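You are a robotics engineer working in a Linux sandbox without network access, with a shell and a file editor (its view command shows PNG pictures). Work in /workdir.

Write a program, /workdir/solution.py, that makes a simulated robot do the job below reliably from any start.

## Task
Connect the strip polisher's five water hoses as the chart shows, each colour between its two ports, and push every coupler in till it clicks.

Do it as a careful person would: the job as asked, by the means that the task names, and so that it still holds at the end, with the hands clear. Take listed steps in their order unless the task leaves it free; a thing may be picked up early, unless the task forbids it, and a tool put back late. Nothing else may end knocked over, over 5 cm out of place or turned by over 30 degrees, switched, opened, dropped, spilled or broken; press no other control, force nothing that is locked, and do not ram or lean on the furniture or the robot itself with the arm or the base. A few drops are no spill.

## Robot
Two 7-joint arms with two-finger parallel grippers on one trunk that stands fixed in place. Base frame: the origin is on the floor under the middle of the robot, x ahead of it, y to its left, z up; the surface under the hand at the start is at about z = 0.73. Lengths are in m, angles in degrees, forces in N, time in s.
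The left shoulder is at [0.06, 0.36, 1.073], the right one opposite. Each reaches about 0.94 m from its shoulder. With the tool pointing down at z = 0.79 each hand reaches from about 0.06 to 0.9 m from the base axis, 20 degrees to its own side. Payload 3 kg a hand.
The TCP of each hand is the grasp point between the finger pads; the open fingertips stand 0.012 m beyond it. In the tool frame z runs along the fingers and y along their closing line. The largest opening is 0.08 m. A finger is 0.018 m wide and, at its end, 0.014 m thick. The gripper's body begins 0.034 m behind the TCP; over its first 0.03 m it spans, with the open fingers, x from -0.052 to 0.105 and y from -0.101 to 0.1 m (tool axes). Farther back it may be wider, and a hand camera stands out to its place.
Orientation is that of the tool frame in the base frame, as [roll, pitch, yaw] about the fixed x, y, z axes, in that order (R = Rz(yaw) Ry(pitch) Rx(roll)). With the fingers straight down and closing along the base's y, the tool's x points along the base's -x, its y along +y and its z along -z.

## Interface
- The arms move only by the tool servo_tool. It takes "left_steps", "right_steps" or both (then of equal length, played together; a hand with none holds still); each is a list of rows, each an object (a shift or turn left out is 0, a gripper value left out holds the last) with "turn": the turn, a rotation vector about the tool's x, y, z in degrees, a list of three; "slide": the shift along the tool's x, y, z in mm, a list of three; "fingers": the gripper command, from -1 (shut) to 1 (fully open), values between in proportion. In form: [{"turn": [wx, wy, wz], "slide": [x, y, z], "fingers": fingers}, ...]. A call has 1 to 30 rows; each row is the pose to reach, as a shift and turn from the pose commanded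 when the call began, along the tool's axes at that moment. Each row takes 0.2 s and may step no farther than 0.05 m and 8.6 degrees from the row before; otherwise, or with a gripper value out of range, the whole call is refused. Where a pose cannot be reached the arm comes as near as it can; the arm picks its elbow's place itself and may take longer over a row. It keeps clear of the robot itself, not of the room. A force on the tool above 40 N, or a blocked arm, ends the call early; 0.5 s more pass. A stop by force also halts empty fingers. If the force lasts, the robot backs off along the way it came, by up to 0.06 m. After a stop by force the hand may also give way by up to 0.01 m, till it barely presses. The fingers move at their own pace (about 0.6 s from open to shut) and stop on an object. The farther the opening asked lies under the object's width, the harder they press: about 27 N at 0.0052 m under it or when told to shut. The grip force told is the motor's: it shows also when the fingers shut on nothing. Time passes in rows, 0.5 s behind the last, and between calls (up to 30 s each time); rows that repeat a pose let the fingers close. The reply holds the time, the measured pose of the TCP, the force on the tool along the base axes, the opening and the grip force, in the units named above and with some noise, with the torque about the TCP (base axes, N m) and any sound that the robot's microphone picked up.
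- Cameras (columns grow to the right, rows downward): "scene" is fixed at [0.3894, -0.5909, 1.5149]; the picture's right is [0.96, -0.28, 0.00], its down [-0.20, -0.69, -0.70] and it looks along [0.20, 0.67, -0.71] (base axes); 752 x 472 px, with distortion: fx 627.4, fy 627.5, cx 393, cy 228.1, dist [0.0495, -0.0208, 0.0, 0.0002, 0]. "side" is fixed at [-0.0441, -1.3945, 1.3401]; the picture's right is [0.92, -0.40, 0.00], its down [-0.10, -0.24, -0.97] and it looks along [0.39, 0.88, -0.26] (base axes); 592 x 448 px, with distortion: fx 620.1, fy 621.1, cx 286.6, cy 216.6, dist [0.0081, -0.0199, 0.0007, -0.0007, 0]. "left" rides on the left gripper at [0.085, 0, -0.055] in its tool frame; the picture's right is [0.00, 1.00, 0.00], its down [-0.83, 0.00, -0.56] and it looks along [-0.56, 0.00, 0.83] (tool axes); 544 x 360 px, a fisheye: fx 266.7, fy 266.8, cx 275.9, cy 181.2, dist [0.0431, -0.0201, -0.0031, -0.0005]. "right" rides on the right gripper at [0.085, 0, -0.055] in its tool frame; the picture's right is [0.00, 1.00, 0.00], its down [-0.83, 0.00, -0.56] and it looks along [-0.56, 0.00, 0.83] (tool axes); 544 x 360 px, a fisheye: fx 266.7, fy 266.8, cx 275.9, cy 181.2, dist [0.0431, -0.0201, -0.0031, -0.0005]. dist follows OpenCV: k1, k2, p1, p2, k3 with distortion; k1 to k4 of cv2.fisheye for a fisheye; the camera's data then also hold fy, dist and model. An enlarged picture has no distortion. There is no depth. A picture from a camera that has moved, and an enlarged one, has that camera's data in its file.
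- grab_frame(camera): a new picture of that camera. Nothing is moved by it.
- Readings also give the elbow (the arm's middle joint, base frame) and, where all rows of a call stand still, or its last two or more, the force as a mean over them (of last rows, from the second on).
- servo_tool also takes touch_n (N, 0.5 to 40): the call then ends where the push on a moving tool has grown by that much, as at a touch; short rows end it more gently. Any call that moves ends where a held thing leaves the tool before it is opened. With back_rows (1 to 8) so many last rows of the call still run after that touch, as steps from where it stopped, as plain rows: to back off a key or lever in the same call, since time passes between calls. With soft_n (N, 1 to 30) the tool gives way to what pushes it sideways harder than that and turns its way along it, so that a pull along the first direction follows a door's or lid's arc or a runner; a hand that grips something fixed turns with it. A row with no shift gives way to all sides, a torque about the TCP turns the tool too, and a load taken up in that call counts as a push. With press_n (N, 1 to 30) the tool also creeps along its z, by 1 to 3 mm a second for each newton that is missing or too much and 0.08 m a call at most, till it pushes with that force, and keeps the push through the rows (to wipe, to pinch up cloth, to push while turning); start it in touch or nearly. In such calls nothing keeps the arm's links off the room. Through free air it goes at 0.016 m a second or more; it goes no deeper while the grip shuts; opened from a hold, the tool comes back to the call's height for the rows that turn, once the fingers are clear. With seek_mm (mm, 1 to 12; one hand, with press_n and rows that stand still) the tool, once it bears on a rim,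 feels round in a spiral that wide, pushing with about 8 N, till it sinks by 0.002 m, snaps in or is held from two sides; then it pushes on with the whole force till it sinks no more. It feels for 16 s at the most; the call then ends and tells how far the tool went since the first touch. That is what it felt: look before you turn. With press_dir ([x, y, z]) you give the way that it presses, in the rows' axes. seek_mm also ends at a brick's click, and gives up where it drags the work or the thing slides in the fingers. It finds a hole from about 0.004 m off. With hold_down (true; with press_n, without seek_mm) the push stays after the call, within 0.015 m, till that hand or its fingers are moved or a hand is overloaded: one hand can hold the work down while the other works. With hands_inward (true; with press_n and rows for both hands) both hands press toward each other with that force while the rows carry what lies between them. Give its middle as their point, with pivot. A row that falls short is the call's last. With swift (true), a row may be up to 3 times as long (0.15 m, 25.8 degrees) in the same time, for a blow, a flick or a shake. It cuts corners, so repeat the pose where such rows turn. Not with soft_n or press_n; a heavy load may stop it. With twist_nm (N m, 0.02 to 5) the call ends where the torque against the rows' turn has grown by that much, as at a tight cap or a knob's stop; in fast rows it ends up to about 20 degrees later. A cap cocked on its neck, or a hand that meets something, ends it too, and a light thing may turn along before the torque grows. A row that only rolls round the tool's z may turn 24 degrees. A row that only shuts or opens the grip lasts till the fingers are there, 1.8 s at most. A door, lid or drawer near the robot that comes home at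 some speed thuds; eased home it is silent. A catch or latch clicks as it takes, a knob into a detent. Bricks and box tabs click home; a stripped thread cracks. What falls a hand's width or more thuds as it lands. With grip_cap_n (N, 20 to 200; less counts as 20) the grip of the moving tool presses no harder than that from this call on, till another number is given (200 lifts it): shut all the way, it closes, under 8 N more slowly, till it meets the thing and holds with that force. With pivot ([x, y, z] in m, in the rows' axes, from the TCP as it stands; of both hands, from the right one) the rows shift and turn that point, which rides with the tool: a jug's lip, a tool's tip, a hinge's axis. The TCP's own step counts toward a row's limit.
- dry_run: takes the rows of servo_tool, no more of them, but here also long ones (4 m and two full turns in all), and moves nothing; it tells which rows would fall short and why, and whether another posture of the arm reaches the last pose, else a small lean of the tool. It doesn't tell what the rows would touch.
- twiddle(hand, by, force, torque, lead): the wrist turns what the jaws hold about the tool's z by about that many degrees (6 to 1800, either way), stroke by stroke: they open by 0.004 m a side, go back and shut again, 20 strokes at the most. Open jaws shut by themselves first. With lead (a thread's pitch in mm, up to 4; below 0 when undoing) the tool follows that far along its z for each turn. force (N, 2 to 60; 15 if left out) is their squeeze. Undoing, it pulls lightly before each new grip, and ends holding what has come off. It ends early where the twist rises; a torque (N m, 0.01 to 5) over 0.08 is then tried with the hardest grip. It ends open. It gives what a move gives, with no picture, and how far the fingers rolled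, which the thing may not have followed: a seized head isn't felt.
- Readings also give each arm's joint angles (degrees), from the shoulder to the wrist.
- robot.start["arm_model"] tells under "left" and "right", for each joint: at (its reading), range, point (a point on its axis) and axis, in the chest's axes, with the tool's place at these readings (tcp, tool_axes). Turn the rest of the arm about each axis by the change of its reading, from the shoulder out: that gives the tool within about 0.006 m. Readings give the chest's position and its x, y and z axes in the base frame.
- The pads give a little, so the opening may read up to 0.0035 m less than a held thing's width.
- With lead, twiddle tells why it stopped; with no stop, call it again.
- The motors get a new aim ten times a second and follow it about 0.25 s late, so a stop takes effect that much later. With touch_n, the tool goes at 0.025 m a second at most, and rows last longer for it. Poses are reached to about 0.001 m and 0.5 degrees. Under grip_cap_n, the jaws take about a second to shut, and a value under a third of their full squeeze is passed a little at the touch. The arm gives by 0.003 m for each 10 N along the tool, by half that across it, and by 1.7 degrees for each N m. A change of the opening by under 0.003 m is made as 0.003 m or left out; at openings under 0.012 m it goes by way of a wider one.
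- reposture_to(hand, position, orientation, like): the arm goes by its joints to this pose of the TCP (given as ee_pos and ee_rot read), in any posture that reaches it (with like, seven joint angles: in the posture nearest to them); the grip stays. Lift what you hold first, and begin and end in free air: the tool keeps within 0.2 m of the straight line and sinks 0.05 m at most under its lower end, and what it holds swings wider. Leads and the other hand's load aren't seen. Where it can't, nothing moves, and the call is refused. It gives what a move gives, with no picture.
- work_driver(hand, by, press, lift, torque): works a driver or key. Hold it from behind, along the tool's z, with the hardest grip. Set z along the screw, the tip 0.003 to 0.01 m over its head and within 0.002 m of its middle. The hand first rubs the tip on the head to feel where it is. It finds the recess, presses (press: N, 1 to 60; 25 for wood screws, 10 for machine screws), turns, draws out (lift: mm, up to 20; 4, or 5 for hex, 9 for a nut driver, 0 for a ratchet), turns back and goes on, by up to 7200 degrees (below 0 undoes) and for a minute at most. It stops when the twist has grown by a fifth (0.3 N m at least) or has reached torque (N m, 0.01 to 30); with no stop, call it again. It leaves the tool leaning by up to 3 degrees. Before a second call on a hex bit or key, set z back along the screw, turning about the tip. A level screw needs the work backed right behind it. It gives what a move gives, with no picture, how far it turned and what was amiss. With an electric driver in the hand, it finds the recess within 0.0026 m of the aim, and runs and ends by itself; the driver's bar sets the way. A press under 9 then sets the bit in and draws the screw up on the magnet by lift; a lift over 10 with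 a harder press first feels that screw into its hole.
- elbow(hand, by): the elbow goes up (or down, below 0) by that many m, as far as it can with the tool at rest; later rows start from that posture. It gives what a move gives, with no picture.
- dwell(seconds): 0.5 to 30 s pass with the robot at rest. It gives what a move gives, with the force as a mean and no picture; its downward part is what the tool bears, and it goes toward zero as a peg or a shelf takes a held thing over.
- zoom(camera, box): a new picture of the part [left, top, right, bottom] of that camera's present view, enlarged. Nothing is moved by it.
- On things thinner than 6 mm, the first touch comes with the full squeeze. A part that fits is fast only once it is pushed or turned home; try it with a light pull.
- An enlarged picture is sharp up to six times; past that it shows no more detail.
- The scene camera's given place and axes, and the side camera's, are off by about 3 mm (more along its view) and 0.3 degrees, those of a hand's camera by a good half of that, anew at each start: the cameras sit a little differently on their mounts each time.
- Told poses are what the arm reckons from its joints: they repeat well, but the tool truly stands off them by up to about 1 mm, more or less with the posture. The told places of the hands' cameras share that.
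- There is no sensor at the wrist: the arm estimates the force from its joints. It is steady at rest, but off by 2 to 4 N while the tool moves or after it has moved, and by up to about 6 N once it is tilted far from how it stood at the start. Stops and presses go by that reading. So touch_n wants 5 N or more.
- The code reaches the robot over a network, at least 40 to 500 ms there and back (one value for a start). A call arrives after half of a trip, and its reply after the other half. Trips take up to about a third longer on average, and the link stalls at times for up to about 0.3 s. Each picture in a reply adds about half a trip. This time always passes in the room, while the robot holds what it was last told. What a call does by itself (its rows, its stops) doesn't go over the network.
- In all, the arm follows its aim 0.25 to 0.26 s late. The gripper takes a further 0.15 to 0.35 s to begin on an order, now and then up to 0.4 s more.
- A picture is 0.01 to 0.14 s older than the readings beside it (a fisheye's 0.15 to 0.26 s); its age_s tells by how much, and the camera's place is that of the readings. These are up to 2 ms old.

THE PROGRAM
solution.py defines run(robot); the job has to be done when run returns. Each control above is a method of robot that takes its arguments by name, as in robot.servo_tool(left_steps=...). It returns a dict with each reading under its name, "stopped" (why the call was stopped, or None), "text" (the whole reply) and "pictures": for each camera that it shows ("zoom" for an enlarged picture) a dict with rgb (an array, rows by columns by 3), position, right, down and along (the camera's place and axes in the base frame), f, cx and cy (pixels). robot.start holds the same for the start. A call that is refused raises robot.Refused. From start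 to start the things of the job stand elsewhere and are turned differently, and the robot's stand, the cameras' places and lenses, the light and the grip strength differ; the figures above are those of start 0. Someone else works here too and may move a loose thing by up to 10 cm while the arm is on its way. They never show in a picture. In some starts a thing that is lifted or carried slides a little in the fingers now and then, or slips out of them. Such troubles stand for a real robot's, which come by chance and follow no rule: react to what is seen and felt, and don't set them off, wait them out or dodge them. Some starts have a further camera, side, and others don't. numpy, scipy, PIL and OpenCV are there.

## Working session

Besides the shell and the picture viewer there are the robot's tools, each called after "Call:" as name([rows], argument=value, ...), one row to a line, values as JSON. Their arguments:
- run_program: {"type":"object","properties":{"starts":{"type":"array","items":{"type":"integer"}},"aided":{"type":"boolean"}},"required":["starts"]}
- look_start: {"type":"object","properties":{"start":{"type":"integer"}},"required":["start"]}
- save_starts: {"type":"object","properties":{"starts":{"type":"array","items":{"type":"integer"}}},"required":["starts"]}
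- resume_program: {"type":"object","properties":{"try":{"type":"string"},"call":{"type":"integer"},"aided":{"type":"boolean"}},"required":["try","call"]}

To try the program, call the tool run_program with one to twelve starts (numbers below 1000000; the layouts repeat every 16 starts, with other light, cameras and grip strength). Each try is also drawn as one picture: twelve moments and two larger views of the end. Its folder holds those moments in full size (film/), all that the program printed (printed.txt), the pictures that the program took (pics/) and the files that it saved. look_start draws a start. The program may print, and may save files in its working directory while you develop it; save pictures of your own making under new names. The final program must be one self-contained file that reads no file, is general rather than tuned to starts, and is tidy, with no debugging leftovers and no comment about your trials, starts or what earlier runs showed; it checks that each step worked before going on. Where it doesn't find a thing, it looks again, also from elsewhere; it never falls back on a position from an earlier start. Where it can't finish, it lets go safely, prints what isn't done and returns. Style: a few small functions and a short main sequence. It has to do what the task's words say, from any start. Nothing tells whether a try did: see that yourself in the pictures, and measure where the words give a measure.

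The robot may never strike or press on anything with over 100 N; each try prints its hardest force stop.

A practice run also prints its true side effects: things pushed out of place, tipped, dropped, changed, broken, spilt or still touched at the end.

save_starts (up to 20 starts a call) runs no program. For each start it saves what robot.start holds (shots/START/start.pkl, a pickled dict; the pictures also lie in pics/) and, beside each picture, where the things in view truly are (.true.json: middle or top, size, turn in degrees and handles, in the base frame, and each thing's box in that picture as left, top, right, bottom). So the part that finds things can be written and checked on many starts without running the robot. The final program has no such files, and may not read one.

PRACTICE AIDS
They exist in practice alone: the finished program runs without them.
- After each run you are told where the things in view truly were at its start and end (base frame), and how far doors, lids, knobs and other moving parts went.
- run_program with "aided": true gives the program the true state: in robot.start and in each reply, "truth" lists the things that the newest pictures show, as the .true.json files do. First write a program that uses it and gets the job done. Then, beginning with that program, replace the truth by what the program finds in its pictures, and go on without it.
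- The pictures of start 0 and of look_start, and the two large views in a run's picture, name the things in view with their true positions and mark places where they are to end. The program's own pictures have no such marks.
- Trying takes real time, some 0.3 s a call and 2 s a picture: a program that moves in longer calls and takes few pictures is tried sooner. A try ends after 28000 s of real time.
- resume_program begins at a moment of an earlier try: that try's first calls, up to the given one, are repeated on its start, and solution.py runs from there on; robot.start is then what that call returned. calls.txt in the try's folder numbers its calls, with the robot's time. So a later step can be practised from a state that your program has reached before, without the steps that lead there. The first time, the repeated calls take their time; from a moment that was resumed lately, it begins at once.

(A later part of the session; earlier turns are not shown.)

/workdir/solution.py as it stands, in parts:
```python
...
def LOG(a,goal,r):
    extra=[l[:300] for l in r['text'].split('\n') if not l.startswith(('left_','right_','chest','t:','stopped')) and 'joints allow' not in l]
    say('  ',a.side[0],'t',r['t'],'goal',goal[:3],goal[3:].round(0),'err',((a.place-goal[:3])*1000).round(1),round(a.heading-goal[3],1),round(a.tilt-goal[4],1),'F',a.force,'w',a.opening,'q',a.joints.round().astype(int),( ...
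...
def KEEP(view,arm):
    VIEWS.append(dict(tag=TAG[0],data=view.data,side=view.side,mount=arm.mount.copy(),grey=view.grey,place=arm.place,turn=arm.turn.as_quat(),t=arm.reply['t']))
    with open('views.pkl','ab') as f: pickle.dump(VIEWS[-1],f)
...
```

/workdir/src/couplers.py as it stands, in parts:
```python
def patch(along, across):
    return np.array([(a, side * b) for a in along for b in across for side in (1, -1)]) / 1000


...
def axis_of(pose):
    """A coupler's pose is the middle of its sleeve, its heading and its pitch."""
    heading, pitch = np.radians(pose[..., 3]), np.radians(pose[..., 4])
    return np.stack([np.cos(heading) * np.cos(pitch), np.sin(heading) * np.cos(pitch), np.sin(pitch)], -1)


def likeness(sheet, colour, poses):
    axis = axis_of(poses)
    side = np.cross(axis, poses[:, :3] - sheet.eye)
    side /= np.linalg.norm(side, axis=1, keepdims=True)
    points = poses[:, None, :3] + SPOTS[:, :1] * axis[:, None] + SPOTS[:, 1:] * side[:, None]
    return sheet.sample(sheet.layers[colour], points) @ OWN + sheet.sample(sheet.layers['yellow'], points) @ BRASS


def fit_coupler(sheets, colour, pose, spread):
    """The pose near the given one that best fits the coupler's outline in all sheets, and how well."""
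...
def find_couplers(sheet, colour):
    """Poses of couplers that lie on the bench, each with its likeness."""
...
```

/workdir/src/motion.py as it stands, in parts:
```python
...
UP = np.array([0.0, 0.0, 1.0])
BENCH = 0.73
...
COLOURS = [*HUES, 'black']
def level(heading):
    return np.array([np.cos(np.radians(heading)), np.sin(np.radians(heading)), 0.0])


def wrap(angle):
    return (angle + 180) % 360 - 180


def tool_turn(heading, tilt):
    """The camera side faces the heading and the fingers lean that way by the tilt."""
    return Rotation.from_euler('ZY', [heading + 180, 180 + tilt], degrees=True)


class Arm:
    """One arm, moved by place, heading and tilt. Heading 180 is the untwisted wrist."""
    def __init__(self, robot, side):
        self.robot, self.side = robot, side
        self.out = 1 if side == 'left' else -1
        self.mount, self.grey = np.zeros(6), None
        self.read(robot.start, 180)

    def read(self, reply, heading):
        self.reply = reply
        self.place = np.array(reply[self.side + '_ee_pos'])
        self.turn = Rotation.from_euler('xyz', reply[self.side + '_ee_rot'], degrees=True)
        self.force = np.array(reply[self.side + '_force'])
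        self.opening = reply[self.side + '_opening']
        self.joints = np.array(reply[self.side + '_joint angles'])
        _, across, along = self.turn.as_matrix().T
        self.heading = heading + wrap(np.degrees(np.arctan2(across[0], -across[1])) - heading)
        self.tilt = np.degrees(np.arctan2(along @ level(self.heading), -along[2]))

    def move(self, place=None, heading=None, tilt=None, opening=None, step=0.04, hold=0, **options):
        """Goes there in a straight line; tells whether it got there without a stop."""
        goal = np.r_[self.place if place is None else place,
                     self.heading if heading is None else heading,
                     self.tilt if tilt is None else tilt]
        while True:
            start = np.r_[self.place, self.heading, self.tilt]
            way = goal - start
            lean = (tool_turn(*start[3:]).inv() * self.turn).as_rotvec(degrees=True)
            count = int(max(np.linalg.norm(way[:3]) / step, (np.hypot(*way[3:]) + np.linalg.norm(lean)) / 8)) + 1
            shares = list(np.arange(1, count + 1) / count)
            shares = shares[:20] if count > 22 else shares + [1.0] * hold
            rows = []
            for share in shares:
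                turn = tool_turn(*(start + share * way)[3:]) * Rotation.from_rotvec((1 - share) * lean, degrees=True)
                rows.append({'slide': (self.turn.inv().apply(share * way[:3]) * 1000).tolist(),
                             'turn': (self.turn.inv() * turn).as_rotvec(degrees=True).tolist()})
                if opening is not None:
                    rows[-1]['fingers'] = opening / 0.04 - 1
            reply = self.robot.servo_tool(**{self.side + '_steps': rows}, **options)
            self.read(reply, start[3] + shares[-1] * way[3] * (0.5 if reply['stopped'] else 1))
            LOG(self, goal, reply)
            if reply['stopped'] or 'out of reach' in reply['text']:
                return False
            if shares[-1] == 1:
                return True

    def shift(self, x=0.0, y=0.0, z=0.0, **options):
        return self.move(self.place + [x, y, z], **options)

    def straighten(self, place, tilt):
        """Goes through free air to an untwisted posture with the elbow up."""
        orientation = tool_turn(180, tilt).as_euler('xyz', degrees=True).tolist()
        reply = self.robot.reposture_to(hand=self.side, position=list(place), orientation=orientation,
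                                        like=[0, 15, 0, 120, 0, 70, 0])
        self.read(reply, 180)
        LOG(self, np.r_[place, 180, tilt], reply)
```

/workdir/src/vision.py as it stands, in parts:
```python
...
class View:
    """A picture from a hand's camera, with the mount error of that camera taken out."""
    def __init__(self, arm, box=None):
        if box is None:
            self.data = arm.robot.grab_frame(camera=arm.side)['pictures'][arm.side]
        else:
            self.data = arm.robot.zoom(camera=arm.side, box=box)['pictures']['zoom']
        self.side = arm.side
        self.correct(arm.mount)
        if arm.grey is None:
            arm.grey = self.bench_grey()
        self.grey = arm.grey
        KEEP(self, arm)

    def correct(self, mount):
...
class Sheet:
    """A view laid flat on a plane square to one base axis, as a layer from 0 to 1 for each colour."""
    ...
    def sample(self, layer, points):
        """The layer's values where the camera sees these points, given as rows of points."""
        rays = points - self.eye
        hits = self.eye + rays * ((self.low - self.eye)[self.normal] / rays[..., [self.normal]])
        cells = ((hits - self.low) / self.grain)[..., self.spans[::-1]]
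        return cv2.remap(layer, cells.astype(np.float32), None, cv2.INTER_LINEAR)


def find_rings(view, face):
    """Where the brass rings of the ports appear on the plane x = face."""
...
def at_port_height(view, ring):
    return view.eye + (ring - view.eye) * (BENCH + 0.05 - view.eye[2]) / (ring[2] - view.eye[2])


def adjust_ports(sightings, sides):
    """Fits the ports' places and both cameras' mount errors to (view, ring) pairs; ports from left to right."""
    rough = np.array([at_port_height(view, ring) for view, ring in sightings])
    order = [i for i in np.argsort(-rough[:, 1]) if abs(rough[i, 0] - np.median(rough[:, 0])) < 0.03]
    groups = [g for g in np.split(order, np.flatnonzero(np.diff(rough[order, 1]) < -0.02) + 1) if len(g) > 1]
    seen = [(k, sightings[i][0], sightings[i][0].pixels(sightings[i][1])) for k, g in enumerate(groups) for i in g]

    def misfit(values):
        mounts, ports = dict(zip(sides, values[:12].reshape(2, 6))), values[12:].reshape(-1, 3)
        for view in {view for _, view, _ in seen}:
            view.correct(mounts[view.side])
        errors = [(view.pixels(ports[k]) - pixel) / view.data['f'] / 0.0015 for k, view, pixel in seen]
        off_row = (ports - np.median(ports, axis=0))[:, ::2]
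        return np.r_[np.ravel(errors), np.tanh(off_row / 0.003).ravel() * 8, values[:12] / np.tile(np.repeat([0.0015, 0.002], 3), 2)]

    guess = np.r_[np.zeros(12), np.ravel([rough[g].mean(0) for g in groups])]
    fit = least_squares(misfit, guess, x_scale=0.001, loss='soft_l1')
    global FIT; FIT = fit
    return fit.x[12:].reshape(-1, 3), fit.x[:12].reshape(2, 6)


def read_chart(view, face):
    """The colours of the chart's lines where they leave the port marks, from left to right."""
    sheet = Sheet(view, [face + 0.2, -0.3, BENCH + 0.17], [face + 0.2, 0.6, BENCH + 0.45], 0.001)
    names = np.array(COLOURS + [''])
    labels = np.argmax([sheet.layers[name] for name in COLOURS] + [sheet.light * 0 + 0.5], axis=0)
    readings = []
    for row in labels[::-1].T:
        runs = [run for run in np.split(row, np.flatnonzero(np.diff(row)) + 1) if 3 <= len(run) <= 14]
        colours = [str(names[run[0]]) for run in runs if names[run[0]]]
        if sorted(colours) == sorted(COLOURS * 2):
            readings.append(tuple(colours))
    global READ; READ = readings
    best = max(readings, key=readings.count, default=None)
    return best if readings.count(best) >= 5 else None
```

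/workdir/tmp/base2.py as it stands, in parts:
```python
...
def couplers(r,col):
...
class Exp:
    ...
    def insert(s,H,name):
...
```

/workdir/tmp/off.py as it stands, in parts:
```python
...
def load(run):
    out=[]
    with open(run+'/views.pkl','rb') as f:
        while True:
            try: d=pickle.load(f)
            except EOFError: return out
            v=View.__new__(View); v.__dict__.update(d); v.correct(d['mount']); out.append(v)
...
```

View /workdir/tmp/h0.png

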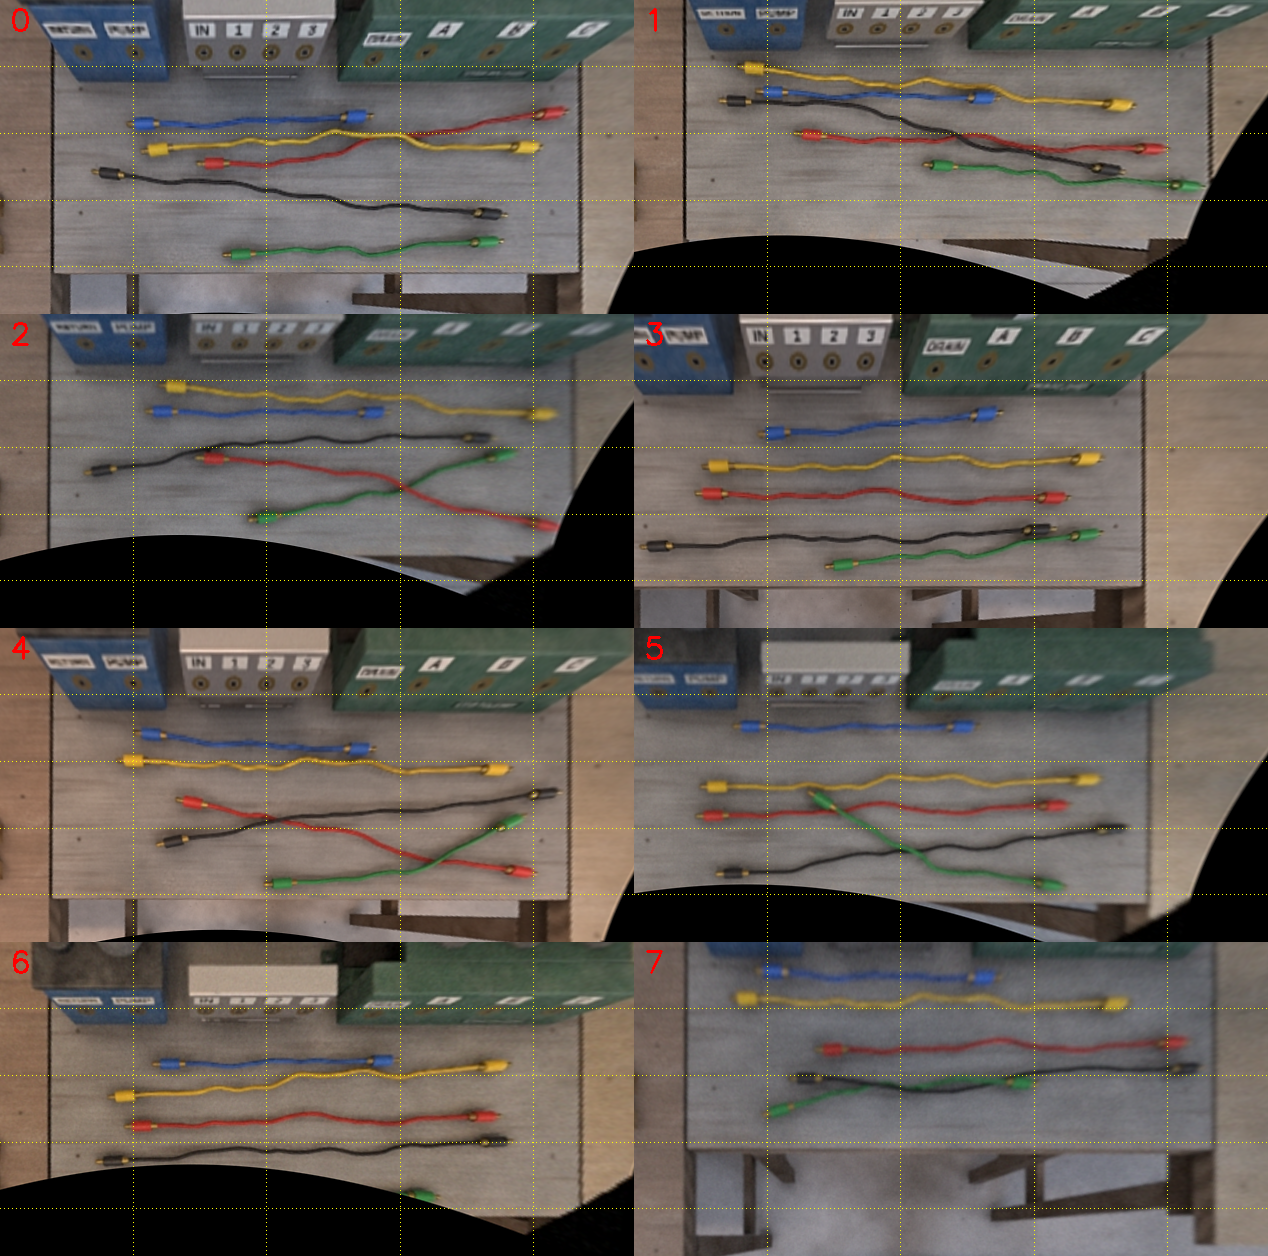

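View /workdir/tmp/h1.png

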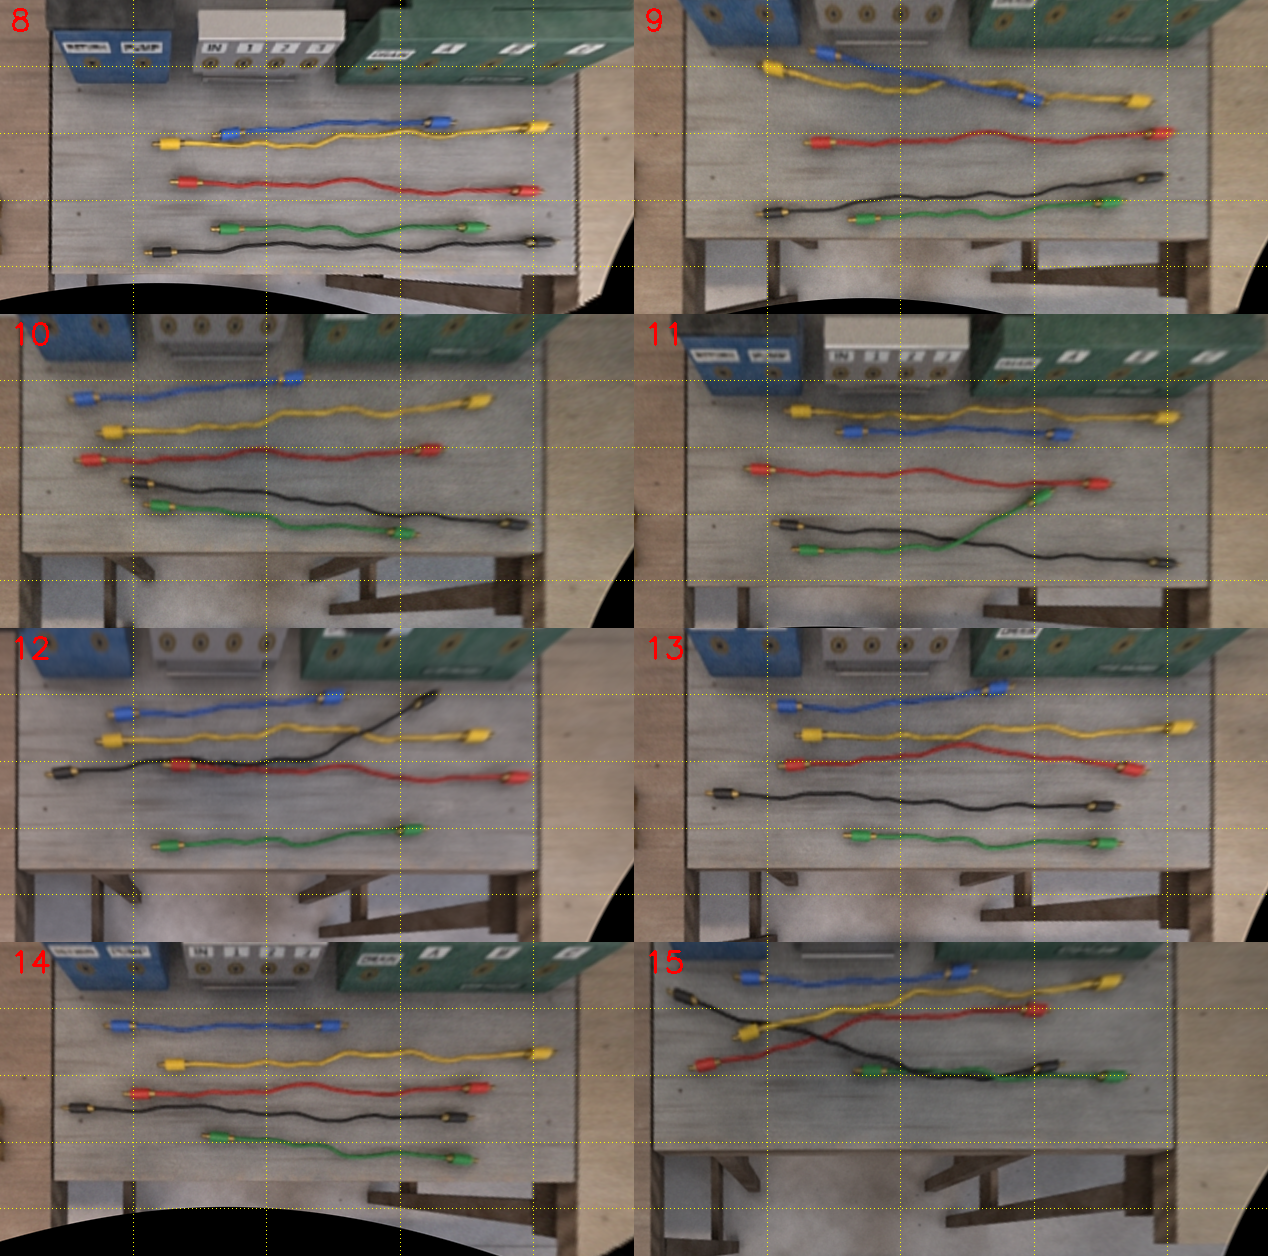

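```bash
cd /workdir; grep -h -i "snap" runs/009*/log.txt | cut -c1-900 | head -4; echo; grep -h "seek\|sank\|felt" runs/009*/log.txt | sed 's/.*\] *//' | cut -c1-400 | sort | uniq -c | sort -rn | head -12; python - <<'E'
import pickle
d=pickle.load(open('/workdir/shots/0/start.pkl','rb'))
print(d['arm_model']['left']['range']); print(d.keys())
E
```

```text
   r t 154.7 goal [ 0.6952 -0.0799  0.7831] [360.  35.] err [13.1  0.1  6. ] 0.3 -1.3 F [-1.  -0.3 -0.3] w 0.0153 q [ 10  47  11  99 -84  17 -86] stopped in row 1 (right hand): it sank and bears a the right tool went since the first touch: [0.0131, 0.0, 0.0062] heard: snap stops so far: 1, the hardest at 40 N
   l t 65.5 goal [0.6463 0.5519 0.7943] [-0. 35.] err [13.1  1.1 -3. ] 0.3 -1.5 F [-3.9  1.2 -0.6] w 0.0152 q [ -40   47   16   96 -151  -11  -59] stopped in row 1 (left hand): it sank and bears ag the left tool went since the first touch: [0.0131, 0.001, -0.0034] heard: snap
   l t 56.8 goal [0.7473 0.454  0.7945] [ 0. 35.] err [13.1 -1.3 -2.7] -0.2 -1.5 F [-3.6 -2.2 -0.8] w 0.0152 q [  -4   57  -16   77 -123  -23  -58] stopped in row 1 (left hand): it sank and bears ag the left tool went since the first touch: [0.0123, -0.0006, -0.0013] heard: snap
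   l t 95.9 goal [0.7474 0.2561 0.7869] [-0. 35.] err [13.4 -4.9  4.3] -0.5 -1.9 F [-3.6 -0.9  0.9] w 0.0152 q [  -6   48   10   98  -83    6 -101] stopped in row 1 (left hand): it sank and bears ag the left tool went since the first touch: [0.0134, -0.0048, 0.0044] heard: snap

      7 heard: snap
      3 
      1 stops so far: 1, the hardest at 40 N
      1 heard: snap stops so far: 1, the hardest at 40 N
[[-164.0, 164.0], [-99.0, 99.0], [-164.0, 164.0], [6.0, 174.0], [-164.0, 164.0], [-33.0, 179.0], [-209.0, 119.0]]
dict_keys(['stopped', 'text', 't', 'left_ee_pos', 'left_ee_rot', 'left_force', 'left_moment', 'left_opening', 'left_grasp_force', 'left_joint angles', 'left_elbow', 'right_ee_pos', 'right_ee_rot', 'right_force', 'right_moment', 'right_opening', 'right_grasp_force', 'right_joint angles', 'right_elbow', 'chest position', 'chest axes', 'pictures', 'arm_model'])
```

```bash
cd /workdir; mkdir -p old; cp src/*.py old/; python - <<'E'
import re
s=open('src/motion.py').read()
s=s.replace("            LOG(self, goal, reply)\n","").replace("        LOG(self, np.r_[place, 180, tilt], reply)\n","").replace("\n        LOG(self, np.r_[place, 180, tilt], reply)","")
s=s.replace("self.mount, self.grey = np.zeros(6), None","self.mount, self.grey, self.clicks = np.zeros(6), None, 0")
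s=s.replace("        self.reply = reply\n","        self.clicks += any('snap' in line for line in reply['text'].split('\\n') if line.startswith('heard'))\n")
s=s.replace("        self.joints = np.array(reply[self.side + '_joint angles'])\n","")
open('src/motion.py','w').write(s.rstrip('\n')+'\n')
s=open('src/vision.py').read()
s=s.replace("        KEEP(self, arm)\n","").replace("    global FIT; FIT = fit\n","").replace("    global READ; READ = readings\n","")
open('src/vision.py','w').write(s.rstrip('\n')+'\n')
E
cat > src/station.py <<'E'


def block(xs, ys, zs):
    return np.array(np.meshgrid(xs, ys, zs)).reshape(3, -1).T


# The hand in its tool frame: body, back block and camera.
HAND = np.concatenate([block([-0.016, 0.016], np.linspace(-0.101, 0.101, 15), [-0.034]),
                       block([-0.024, 0.024], [-0.101, 0.101], [-0.09]),
                       block([-0.052, -0.03], [-0.018, 0, 0.018], [-0.043, -0.083]),
                       block([0.093], [-0.012, 0.012], [-0.047]), block([0.112], [-0.012, 0.012], [-0.071])])


class Station:
    """The row of ports, from left to right, with the colour that each takes and those that are plugged."""

    def __init__(self, ports, colours):
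        self.ports, self.colours, self.plugged = ports, colours, set()
        self.face, self.middle = np.median(ports[:, 0]), (ports[0, 1] + ports[-1, 1]) / 2

    def pair(self, colour):
        return [k for k, wanted in enumerate(self.colours) if wanted == colour]

    def clearance(self, places, heading, tilt):
        """How far the hand at each of these places stays from the housings and the plugged couplers."""
        x, y, z = np.moveaxis(np.array(places)[..., None, :] + tool_turn(heading, tilt).apply(HAND), -1, 0)
        gaps = np.maximum(self.face - x, z - BENCH - 0.13)
        for port in self.ports[list(self.plugged)]:
            gaps = np.minimum(gaps, np.max([self.face - 0.045 - x, abs(y - port[1]) - 0.008, z - port[2] - 0.008], axis=0))
        return gaps.min(-1)


def park(arm, middle=0.1):
    arm.straighten([0.45, middle + 0.42 * arm.out, BENCH + 0.3], 0)


def find_ports(arms):
    """Looks at the ports from afar, then from three sides with each hand, which also calibrates its camera."""
    left, views = arms[0], []
    park(arms[1])
    for aside in (0, 0.05, -0.05, 0.1, -0.1):
        left.move([0.52, 0.15 + aside, BENCH + 0.29], 180, -15, hold=3)
        views += [View(left, [50, 60, 290, 300]), View(left, [260, 60, 500, 300])]
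        rough = np.array([at_port_height(view, ring) for view in views for ring in find_rings(view, 0.73)])
        if len(rough) < 4:
            continue
        face, middle = np.median(rough[:, 0]), (rough[:, 1].min() + rough[:, 1].max() + aside) / 2
        for arm in arms:
            for back, out, up, turn, tilt in ((0.15, 0.08, 0.19, 25, -20), (0.15, 0.26, 0.19, -25, -20), (0.09, 0.18, 0.22, 0, 10)):
                arm.move([face - back, middle + out * arm.out, BENCH + up], 180 + turn * arm.out, tilt, hold=3)
                views.append(View(arm, [120, 20, 430, 300]))
            park(arm, middle)
        ports, mounts = adjust_ports([(view, ring) for view in views for ring in find_rings(view, face)],
                                     [arm.side for arm in arms])
        ports = ports[abs(ports[:, 0] - np.median(ports[:, 0])) < 0.005]
        if len(ports) == 2 * len(COLOURS):
            for arm, mount in zip(arms, mounts):
                arm.mount = mount
            return ports
    return None


def find_chart(arm, ports):
    face, middle = np.median(ports[:, 0]), (ports[0, 1] + ports[-1, 1]) / 2
    for back, aside, up in ((0.16, 0, 0.42), (0.2, 0.04, 0.4), (0.13, -0.04, 0.44), (0.22, 0, 0.36)):
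        arm.move([face - back, middle + aside, BENCH + up], 180, -32, hold=3)
        colours = read_chart(View(arm, [130, 75, 420, 355]), face)
        if colours:
            return colours
    return None
E
cat > src/job.py <<'E'


SIDE_TILT, SIDE_OPENING, END_OPENING = 35, 0.024, 0.036
FOOTPRINT = patch(np.linspace(-14, 6, 6), np.linspace(14, 26, 5))
CARRY, OVERHEAD = BENCH + 0.09, BENCH + 0.18


def bench_sheet(view, station, middle, width, grain):
    return Sheet(view, [station.face - 0.29, middle - width, BENCH + 0.008],
                 [station.face - 0.005, middle + width, BENCH + 0.008], grain)


def survey(arms, station, turn):
    """Looks over the bench with both hands; gives the sheets and the loose couplers as (port, pose)."""
    sheets, loose = [], []
    for arm in arms:
        place = [station.face - 0.135, station.middle + arm.out * (0.19 + 0.03 * np.sin(2 * turn)), BENCH + 0.25]
        arm.move(place, 180, 15, SIDE_OPENING, hold=3)
        sheets.append(bench_sheet(View(arm), station, station.middle + 0.17 * arm.out, 0.26, 0.001))
    for colour in COLOURS:
        pair = station.pair(colour)
        free, poses = [k for k in pair if k not in station.plugged], []
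        fits = [fit for sheet in sheets if free for fit in find_couplers(sheet, colour)]
        for pose, score in sorted(fits, key=lambda fit: -fit[1]):
            if score > 0.7 and len(poses) < len(free) and all(np.linalg.norm(pose[:3] - other[:3]) > 0.025 for other in poses):
                poses.append(pose)
        for pose in poses:
            leftward = pose[1] + 0.2 * axis_of(pose)[1] > station.ports[pair, 1].mean()
            loose.append((free[0] if leftward else free[-1], pose))
    return sheets, loose


def inspect(arm, station, colour, pose):
    """Looks closely from two sides; gives the coupler's pose, or None, and the sheets."""
    sheets = []
    for side in (1, -1):
        place = np.r_[(pose[:3] + 0.045 * side * level(pose[3] % 180 + 90))[:2], OVERHEAD]
        arm.move(place, 180, 10, SIDE_OPENING, hold=3)
        sheets.append(bench_sheet(View(arm, [176, 45, 376, 245]), station, pose[1], 0.08, 0.0005))
    fits = [fit_coupler(sheets, colour, pose + [0, 0, up, flip, 0], [0.004, 0.004, 0.005, 6, 5])
            for up in (0, 0.015) for flip in (0, 180)]
    pose, score = max(fits, key=lambda fit: fit[1])
    return (pose if score > 0.8 else None), sheets


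def clutter(sheets, places, heading, colours, margin=1.0):
    """How much of the hoses lies where the fingers come down beside a coupler at each of these places."""
    points = np.atleast_2d(places)[:, None] + margin * FOOTPRINT @ [level(heading), level(heading + 90)]
    layers = [sheet.sample(sheet.layers[colour], points) for sheet in sheets for colour in colours]
    return np.max(layers, axis=0).mean(-1)


def side_grip(places, heading):
    return places - 0.0055 * level(heading) + 0.008 * UP


def end_grip(station, pose):
    """Place, heading and tilt for a pinch on the two ends of the sleeve, or None where the hand has no room."""
    heading = 90 + pose[3] % 180 - 90 + (180 if pose[3] % 180 < 0 else 0) + 90
    heading = 180 + wrap(2 * (pose[3] - 90)) / 2
    for tilt in (-10, -20, -27, -32, -37):
        place = pose[:3] - tool_turn(heading, tilt).apply([0, 0, 0.017])
        if station.clearance(place, heading, tilt) > 0.006:
            return place, heading, tilt
    return None


def free_spot(station, sheets, colour, pose, tries):
    """The nearest place on the bench where the coupler could be taken by its sides."""
    spots = block(station.face - np.arange(0.08, 0.24, 0.004), pose[1] + np.arange(-0.12, 0.121, 0.004), [BENCH + 0.008])
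    others = [other for other in COLOURS if other != colour]
    room = station.clearance(side_grip(spots, pose[3]), pose[3], SIDE_TILT)
    crowd = sum(clutter(sheets, spots, pose[3], others, margin) for margin in (0.4, 1.0, 1.4))
    way = spots - pose[:3]
    cost = (np.linalg.norm(way, axis=1) + 0.7 * np.maximum(-way @ level(pose[3]), 0) + 0.6 * crowd
            + 10 * np.maximum(0.02 + 0.01 * tries - room, 0) + 10 * np.maximum(abs(spots[:, 1] - station.middle) - 0.37, 0))
    return spots[np.argmin(cost)]


def take_by_ends(arm, place, heading, tilt):
    inward = tool_turn(heading, tilt).apply([0, 0, 1])
    above = place - 0.05 * inward
    if not (arm.move([*above[:2], OVERHEAD], heading, tilt, END_OPENING) and arm.move(above, step=0.025)
            and arm.move(place - 0.02 * inward, step=0.01)):
        return False
    arm.move(place + 0.003 * inward, touch_n=5)
    arm.move(arm.place - 0.001 * inward)
    if (place - arm.place) @ inward > 0.005:
        return False
    arm.move(opening=0, hold=3)
    return 0.024 < arm.opening < 0.031


def fetch(arm, station, pose, spot):
    """Pinches a coupler by its ends and sets it down at the spot."""
    grip = end_grip(station, pose)
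    if grip and take_by_ends(arm, *grip):
        way = spot - pose[:3]
        goal = arm.place + way
        if arm.move(arm.place + 0.1 * way + 0.025 * UP, step=0.01) and arm.move(goal + 0.025 * UP, step=0.012):
            arm.move(goal - 0.003 * UP, touch_n=5)
    arm.move(opening=END_OPENING + 0.004, hold=2)
    arm.move(arm.place - arm.turn.apply([0, 0, 0.05]), step=0.02)


def take_by_sides(arm, pose, heading):
    place = side_grip(pose[:3], heading)
    if not (arm.move([*place[:2], OVERHEAD], heading, SIDE_TILT, SIDE_OPENING) and arm.move(place + 0.06 * UP, step=0.025)
            and arm.move(place + 0.017 * UP, step=0.01)):
        return False
    arm.move(place - 0.004 * UP, touch_n=6)
    arm.shift(z=0.001)
    if arm.place[2] - place[2] > 0.004:
        return False
    arm.move(opening=0, hold=3)
    return holds(arm)


def holds(arm):
    return 0.013 < arm.opening < 0.0175


def push_home(arm, port, heading):
    """Feels the held coupler into the port; tells whether it clicked."""
    clicks, aim = arm.clicks, port + 0.008 * UP
    if not (arm.move(aim + [-0.05, 0, 0], heading, SIDE_TILT, step=0.012) and holds(arm)):
        return False
    arm.move(aim + [-0.018, 0, 0], touch_n=6)
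    for way in ({'press_n': 25, 'seek_mm': 8}, {'press_n': 30, 'soft_n': 2, 'hold': 8}, {'press_n': 25, 'seek_mm': 12}):
        if arm.clicks == clicks and holds(arm):
            arm.move(press_dir=arm.turn.inv().apply([1, 0, 0]).tolist(), **way)
    return arm.clicks > clicks


def plug(arm, station, k, pose):
    """Takes a coupler by its sides, carries it to port k and pushes it home, or else lays it down again."""
    port, final = station.ports[k], 0 if k == station.pair(station.colours[k])[0] else 360
    heading = (pose[3] + 60) % 360 - 60 if final == 0 else (pose[3] - 60) % 360 + 60
    if take_by_sides(arm, pose, heading):
        start = arm.place
        front = np.array([min(max(start[0], station.face - 0.125), station.face - 0.125), port[1], CARRY])
        if (arm.move([*(start + 0.3 * (front - start))[:2], CARRY], step=0.015) and arm.move(front, step=0.02)
                and arm.move([station.face - 0.075, port[1], CARRY], final) and push_home(arm, port, final)):
            station.plugged.add(k)
            arm.shift(x=-0.001)
        elif holds(arm):
            arm.shift(x=-0.03, step=0.01)
            arm.move(front, step=0.015)
            arm.move(start + 0.04 * UP, heading, step=0.015)
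            arm.move(start, touch_n=6)
    arm.move(opening=SIDE_OPENING + 0.002, hold=2)
    arm.move(arm.place - arm.turn.apply([0, 0, 0.02]) + 0.04 * UP, step=0.02)


def withdraw(arm, station):
    arm.move([*arm.place[:2], OVERHEAD])
    arm.move([station.face - 0.17, arm.place[1], OVERHEAD + 0.02], np.clip(arm.heading, 90, 270))
    arm.straighten([station.face - 0.135, station.middle + 0.19 * arm.out, BENCH + 0.25], 15)


def work_on(arm, station, sheets, k, pose, tries):
    colour = station.colours[k]
    pose, close = inspect(arm, station, colour, pose)
    if pose is not None:
        roomy = station.clearance(side_grip(pose[:3], pose[3]), pose[3], SIDE_TILT) > 0.005
        if roomy and (clutter(close, pose[:3], pose[3], COLOURS)[0] < 0.05) == (tries % 4 != 3):
            plug(arm, station, k, pose)
        else:
            fetch(arm, station, pose, free_spot(station, sheets, colour, pose, tries))
    withdraw(arm, station)


def connect(arms, station):
    """Works on the loose coupler that is nearest to the ports, so that none gets buried under a plugged hose."""
    tries = np.zeros(len(station.ports), int)
    for turn in range(ROUNDS):
        if len(station.plugged) == len(station.ports):
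            return
        sheets, loose = survey(arms, station, turn)
        if loose:
            k, pose = max(loose, key=lambda end: end[1][0] - 0.015 * tries[end[0]])
            arm, idle = arms if station.ports[k, 1] > station.middle else arms[::-1]
            park(idle, station.middle)
            work_on(arm, station, sheets, k, pose, tries[k])
            tries[k] += 1


ROUNDS = 24


def run(robot):
    arms = [Arm(robot, 'left'), Arm(robot, 'right')]
    ports = find_ports(arms)
    colours = None if ports is None else find_chart(arms[0], ports)
    if colours is None:
        print('Not done: could not make out the ports or the chart; no hose is connected.')
        return
    station = Station(ports, colours)
    connect(arms, station)
    for arm in arms:
        park(arm, station.middle)
    for k, colour in enumerate(colours):
        if k not in station.plugged:
            print(f'Not done: the {colour} coupler of port {k + 1} from the left is not plugged in.')
E
sed -i '/heading = 90 + pose\[3\] % 180 - 90/d' src/job.py
cat > src/dbg.py <<'E'


# ---- debug ----
import pickle, time, traceback, functools
np.set_printoptions(precision=4,suppress=True,linewidth=220)
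def say(*a):
    with open('log.txt','a') as f: print(*a,file=f)
NOW=[0]; TAG=['']; TRUTH=[None]; CALLS=[0]
_read=Arm.read
def read(self,reply,heading):
    self.reply=reply; NOW[0]=reply['t']; _read(self,reply,heading)
Arm.read=read
_move=Arm.move
def move(a,place=None,heading=None,tilt=None,opening=None,**o):
    goal=np.r_[a.place if place is None else place, a.heading if heading is None else heading, a.tilt if tilt is None else tilt]
    c=a.clicks; ok=_move(a,place,heading,tilt,opening,**o); r=a.reply
    extra=[l[:200] for l in r['text'].split('\n') if not l.startswith(('left_','right_','chest','t:','stopped')) and 'joints allow' not in l]
    say('      ',a.side[0],'#%d'%CALLS[0],r['t'],goal[:3].round(3),goal[3:].round(0),'err',((a.place-goal[:3])*1000).round(1),round(a.heading-goal[3],1),round(a.tilt-goal[4],1),'F',a.force,'w',a.opening,'q',np.round(r[a.side+'_joint angles']).astype(int),*[k for k in o if k not in('step','hold','press_dir')],(r['stopped'] or '')[:90],*extra)
    return ok
Arm.move=move
_vinit=View.__init__
def vinit(v,arm,box=None):
    _vinit(v,arm,box)
    with open('views.pkl','ab') as f: pickle.dump(dict(tag=TAG[0],data=v.data,side=v.side,mount=arm.mount.copy(),grey=v.grey,place=arm.place,turn=arm.turn.as_quat(),t=NOW[0],truth=TRUTH[0]),f)
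View.__init__=vinit
def true_poses(col):
    T=TRUTH[0]
    if not T: return []
    T=T['things'] if isinstance(T,dict) else T
    hose=[t for t in T if t['name']==col+' hose']; out=[]
    for t in T:
        if t['name']==col+' coupler':
            c=np.array(t['centre'])
            if hose:
                e=min((np.array(k) for k in hose[0]['corners']),key=lambda k:abs(np.linalg.norm(k-c)-.0225)); ax=(c-e)/np.linalg.norm(c-e)
                out.append(np.r_[c-.0025*ax,np.degrees(np.arctan2(ax[1],ax[0])),90-t['tilt']])
            else: out.append(np.r_[c,0,90-t['tilt']])
    return out
def terr(col,pose):
    P=true_poses(col)
    if not P or pose is None: return ''
    p=min(P,key=lambda p:np.linalg.norm(p[:3]-pose[:3])); e=(pose-p)[:3]*1000
    return f'ERR along {e@level(p[3]):.1f} lat {e@level(p[3]+90):.1f} z {e[2]:.1f} h {wrap(pose[3]-p[3]):.0f} truepitch {p[4]:.0f}'
ST=[None]
def fp(p): return 'None' if p is None else f'(d{ST[0].face-p[0]:.3f} y{p[1]:.3f} z{p[2]:.3f}'+(f' h{p[3]%360:.0f} p{p[4]:.0f})' if len(p)>3 else ')')
def trace(name,after=None,before=None):
    f=globals()[name]
    def g(*a,**k):
        old=TAG[0]; TAG[0]=name
        if before: before(*a,**k)
        r=f(*a,**k); TAG[0]=old
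        if after: after(r,*a,**k)
        return r
    globals()[name]=g
trace('find_ports',lambda r,arms:say('PORTS',None if r is None else (np.median(r[:,0]).round(4),r[:,1].round(3),r[:,2].round(3))))
trace('find_chart',lambda r,*a:say('CHART',r))
trace('survey',lambda r,arms,st,turn:say(f'SURVEY {turn} #{CALLS[0]} t{NOW[0]} plugged {sorted(st.plugged)}',' '.join(f'{k}{st.colours[k][:3]}{fp(p)}' for k,p in r[1])),lambda arms,st,turn:ST.__setitem__(0,st))
trace('inspect',lambda r,arm,st,col,pose:say('  INSPECT',arm.side,col,fp(pose),'->',fp(r[0]),terr(col,r[0]),'' if r[0] is None else f'score {np.mean([likeness(s,col,r[0][None]) for s in r[1]]):.2f} clutter {[round(float(clutter(r[1],r[0][:3],r[0][3],[c])[0]),2) for c in COLOURS]} room {st.clearance(side_grip(r[0][:3],r[0][3]),r[0][3],SIDE_TILT):.3f}'))
trace('fetch',None,lambda arm,st,pose,spot,*a:say('  FETCH to',fp(spot),*a))
trace('take_by_ends',lambda r,arm,*a:say('  ENDS',r,'w',arm.opening,'dz',round((arm.place[2]-a[0][2])*1000,1),'tilt',a[2]))
trace('take_by_sides',lambda r,arm,pose,h:say('  SIDES',r,'w',arm.opening,'z',arm.place[2]))
trace('push_home',lambda r,arm,port,h,*a:say('  PUSH',r,'at',((arm.place-port)*1000).round(1),'w',arm.opening))
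_run=run
def run(robot):
    class Spy:
        Refused=robot.Refused; start=robot.start
        def __getattr__(s,n):
            def call(**k):
                r=getattr(robot,n)(**k); CALLS[0]+=1
                if n in('zoom','grab_frame'): TRUTH[0]=r.get('truth')
                if 'thud' in r.get('text',''): say('  THUD',NOW[0])
                return r
            return call
    try: _run(Spy())
    except Exception: say(traceback.format_exc()); print(traceback.format_exc()[-400:])
    say('END',NOW[0],ST[0] and sorted(ST[0].plugged)); print('END',NOW[0],ST[0] and len(ST[0].plugged))
E
cat > build.sh <<'E'
cd /workdir; cat src/motion.py src/vision.py src/couplers.py src/station.py src/job.py > core.py
if [ "$1" = final ]; then cp core.py solution.py; else cat core.py src/dbg.py > solution.py; fi
python -c "import solution"
E
sh build.sh; python - <<'E'
import sys; sys.path.insert(0,'/workdir')
from core import *
for h in (90,270,45,135,225,315,0,180,-90): print(h,180+wrap(2*(h-90))/2)
E
```

```text
90 180.0
270 180.0
45 135.0
135 225.0
225 135.0
315 225.0
0 90.0
180 90.0
-90 180.0
```

Call:
run_program(starts=[0,3,6,14], aided=true)

```text
start 0: the program ran to its end; ended at 987 s after 584 calls; force stops 2, the hardest at 40 N; side effects: none; picture: runs/010_start0/film.png
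truly, at the start (base frame, m): blue hose middle [0.618, 0.231, 0.734]; blue coupler middle [0.613, 0.388, 0.738], turned -5.0 degrees; blue coupler middle [0.623, 0.074, 0.738], turned -4.0 degrees; yellow hose middle [0.587, 0.096, 0.735]; yellow coupler middle [0.574, 0.368, 0.738], turned 7.0 degrees; yellow coupler middle [0.577, -0.176, 0.738], turned 19.0 degrees; red hose middle [0.587, 0.036, 0.734]; red coupler middle [0.554, 0.286, 0.738], turned 0.0 degrees; red coupler middle [0.627, -0.213, 0.738], turned 6.0 degrees; black hose middle [0.509, 0.159, 0.734]; black coupler middle [0.539, 0.44, 0.738], turned -7.0 degrees; black coupler middle [0.479, -0.123, 0.738], turned -8.0 degrees; green hose middle [0.428, 0.065, 0.734]; green coupler middle [0.42, 0.247, 0.738], turned -2.0 degrees; green coupler middle [0.438, -0.117, 0.738], turned -3.0 degrees
truly, at the end (base frame, m): blue hose middle [0.513, 0.315, 0.756]; blue coupler middle [0.365, 0.355, 0.723], turned -81.0 degrees; blue coupler middle [0.666, 0.296, 0.782], turned 90.0 degrees; yellow hose middle [0.565, 0.023, 0.754]; yellow coupler middle [0.666, 0.208, 0.782], turned 41.0 degrees; yellow coupler middle [0.666, -0.165, 0.782], turned -96.0 degrees; red hose middle [0.546, 0.101, 0.746]; red coupler middle [0.486, 0.342, 0.738], turned -66.0 degrees; red coupler middle [0.666, -0.079, 0.782], turned 176.0 degrees; black hose middle [0.558, 0.258, 0.752]; black coupler middle [0.666, 0.454, 0.782], turned 24.0 degrees; black coupler middle [0.666, 0.068, 0.772], turned -177.0 degrees; green hose middle [0.513, 0.076, 0.752]; green coupler middle [0.4, 0.212, 0.738], turned 31.0 degrees; green coupler middle [0.666, 0.005, 0.782], turned -94.0 degrees; slotted rail middle [0.433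, 0.72, 0.742], turned -89.0 degrees
Not done: the blue coupler of port 2 from the left is not plugged in.
Not done: the red coupler of port 4 from the left is not plugged in.
Not done: the green coupler of port 6 from the left is not plugged in.
END 986.5 7

start 3: the program ran to its end; ended at 1086 s after 611 calls; force stops 0; side effects: none; picture: runs/010_start3/film.png
truly, at the start (base frame, m): blue hose middle [0.632, 0.234, 0.734]; blue coupler middle [0.618, 0.39, 0.738], turned -2.0 degrees; blue coupler middle [0.646, 0.077, 0.738], turned -1.0 degrees; yellow hose middle [0.575, 0.2, 0.734]; yellow coupler middle [0.569, 0.472, 0.738], turned -5.0 degrees; yellow coupler middle [0.58, -0.073, 0.738], turned -5.0 degrees; red hose middle [0.526, 0.23, 0.734]; red coupler middle [0.528, 0.482, 0.738], turned -4.0 degrees; red coupler middle [0.522, -0.023, 0.738], turned -3.0 degrees; black hose middle [0.463, 0.281, 0.734]; black coupler middle [0.45, 0.563, 0.738], turned -3.0 degrees; black coupler middle [0.475, -0.002, 0.738], turned -2.0 degrees; green hose middle [0.444, 0.11, 0.734]; green coupler middle [0.423, 0.291, 0.738], turned 2.0 degrees; green coupler middle [0.468, -0.071, 0.738], turned 1.0 degrees
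truly, at the end (base frame, m): blue hose middle [0.582, 0.441, 0.774]; blue coupler middle [0.666, 0.486, 0.782], turned 89.0 degrees; blue coupler middle [0.666, 0.396, 0.782], turned 92.0 degrees; yellow hose middle [0.534, 0.134, 0.748]; yellow coupler middle [0.456, 0.392, 0.739], turned -164.0 degrees; yellow coupler middle [0.666, -0.064, 0.782], turned 88.0 degrees; red hose middle [0.569, 0.182, 0.754]; red coupler middle [0.666, 0.352, 0.782], turned -45.0 degrees; red coupler middle [0.666, 0.02, 0.782], turned -126.0 degrees; black hose middle [0.507, 0.368, 0.748]; black coupler middle [0.666, 0.554, 0.782], turned -2.0 degrees; black coupler middle [0.462, 0.098, 0.739], turned 178.0 degrees; green hose middle [0.524, 0.185, 0.755]; green coupler middle [0.45, 0.342, 0.739], turned -13.0 degrees; green coupler middle [0.666, 0.105, 0.782], turned -155.0 degrees; slotted rail middle [0.433, 0.82, 0.742], turned -89.0 degrees
Not done: the yellow coupler of port 5 from the left is not plugged in.
Not done: the green coupler of port 6 from the left is not plugged in.
Not done: the black coupler of port 7 from the left is not plugged in.
END 1086.3 7

start 6: the program ran to its end; ended at 1096 s after 597 calls; force stops 3, the hardest at 40 N; side effects: none; picture: runs/010_start6/film.png
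truly, at the start (base frame, m): blue hose middle [0.622, 0.192, 0.734]; blue coupler middle [0.619, 0.349, 0.738], turned -6.0 degrees; blue coupler middle [0.624, 0.034, 0.738], turned -5.0 degrees; yellow hose middle [0.595, 0.143, 0.734]; yellow coupler middle [0.572, 0.414, 0.738], turned -2.0 degrees; yellow coupler middle [0.616, -0.129, 0.738], turned -1.0 degrees; red hose middle [0.536, 0.137, 0.734]; red coupler middle [0.528, 0.39, 0.738], turned -1.0 degrees; red coupler middle [0.542, -0.115, 0.738], turned 0.0 degrees; black hose middle [0.491, 0.15, 0.734]; black coupler middle [0.476, 0.432, 0.738], turned -3.0 degrees; black coupler middle [0.505, -0.133, 0.738], turned -2.0 degrees; green hose middle [0.433, 0.156, 0.734]; green coupler middle [0.444, 0.338, 0.738], turned -8.0 degrees; green coupler middle [0.425, -0.026, 0.738], turned -9.0 degrees
truly, at the end (base frame, m): blue hose middle [0.537, 0.32, 0.757]; blue coupler middle [0.664, 0.386, 0.781], turned 90.0 degrees; blue coupler middle [0.456, 0.196, 0.754], turned -50.0 degrees; yellow hose middle [0.559, 0.042, 0.747]; yellow coupler middle [0.575, 0.306, 0.744], turned -15.0 degrees; yellow coupler middle [0.664, -0.164, 0.782], turned -102.0 degrees; red hose middle [0.467, 0.235, 0.725]; red coupler middle [0.666, 0.252, 0.782], turned 80.0 degrees; red coupler middle [0.33, 0.148, 0.592], turned -68.0 degrees; black hose middle [0.558, 0.259, 0.751]; black coupler middle [0.666, 0.454, 0.782], turned -40.0 degrees; black coupler middle [0.666, 0.069, 0.772], turned -101.0 degrees; green hose middle [0.491, 0.2, 0.753]; green coupler middle [0.666, 0.164, 0.782], turned -8.0 degrees; green coupler middle [0.333, 0.241, 0.688], turned 137.0 degrees; slotted rail middle [0.433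, 0.72, 0.742], turned -89.0 degrees
Not done: the blue coupler of port 3 from the left is not plugged in.
Not done: the yellow coupler of port 5 from the left is not plugged in.
Not done: the green coupler of port 8 from the left is not plugged in.
Not done: the red coupler of port 9 from the left is not plugged in.
END 1096.4 6

start 14: the program ran to its end; ended at 1095 s after 581 calls; force stops 0; side effects: none; picture: runs/010_start14/film.png
truly, at the start (base frame, m): blue hose middle [0.674, 0.266, 0.734]; blue coupler middle [0.673, 0.423, 0.738], turned -7.0 degrees; blue coupler middle [0.675, 0.108, 0.738], turned -6.0 degrees; yellow hose middle [0.627, 0.071, 0.734]; yellow coupler middle [0.616, 0.343, 0.738], turned -5.0 degrees; yellow coupler middle [0.635, -0.202, 0.738], turned -4.0 degrees; red hose middle [0.579, 0.142, 0.734]; red coupler middle [0.573, 0.394, 0.738], turned -2.0 degrees; red coupler middle [0.583, -0.111, 0.738], turned -1.0 degrees; black hose middle [0.545, 0.202, 0.734]; black coupler middle [0.551, 0.485, 0.738], turned -7.0 degrees; black coupler middle [0.539, -0.08, 0.738], turned -6.0 degrees; green hose middle [0.491, 0.095, 0.734]; green coupler middle [0.509, 0.277, 0.738], turned -10.0 degrees; green coupler middle [0.477, -0.087, 0.738], turned -11.0 degrees
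truly, at the end (base frame, m): blue hose middle [0.509, 0.203, 0.743]; blue coupler middle [0.523, 0.36, 0.738], turned -9.0 degrees; blue coupler middle [0.492, 0.046, 0.738], turned 175.0 degrees; yellow hose middle [0.577, 0.028, 0.746]; yellow coupler middle [0.504, 0.287, 0.738], turned 19.0 degrees; yellow coupler middle [0.716, -0.164, 0.782], turned 138.0 degrees; red hose middle [0.574, 0.089, 0.748]; red coupler middle [0.716, 0.251, 0.782], turned 76.0 degrees; red coupler middle [0.537, -0.153, 0.738], turned 179.0 degrees; black hose middle [0.572, 0.257, 0.745]; black coupler middle [0.716, 0.454, 0.782], turned -63.0 degrees; black coupler middle [0.522, -0.016, 0.738], turned 174.0 degrees; green hose middle [0.537, 0.157, 0.756]; green coupler middle [0.716, 0.164, 0.782], turned -169.0 degrees; green coupler middle [0.382, 0.143, 0.676], turned 176.0 degrees; slotted rail middle [0.483, 0.72, 0.742], turned -89.0 degrees
Not done: the blue coupler of port 3 from the left is not plugged in.
Not done: the yellow coupler of port 5 from the left is not plugged in.
Not done: the black coupler of port 7 from the left is not plugged in.
Not done: the green coupler of port 8 from the left is not plugged in.
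Not done: the red coupler of port 9 from the left is not plugged in.
END 1095.0 5
```

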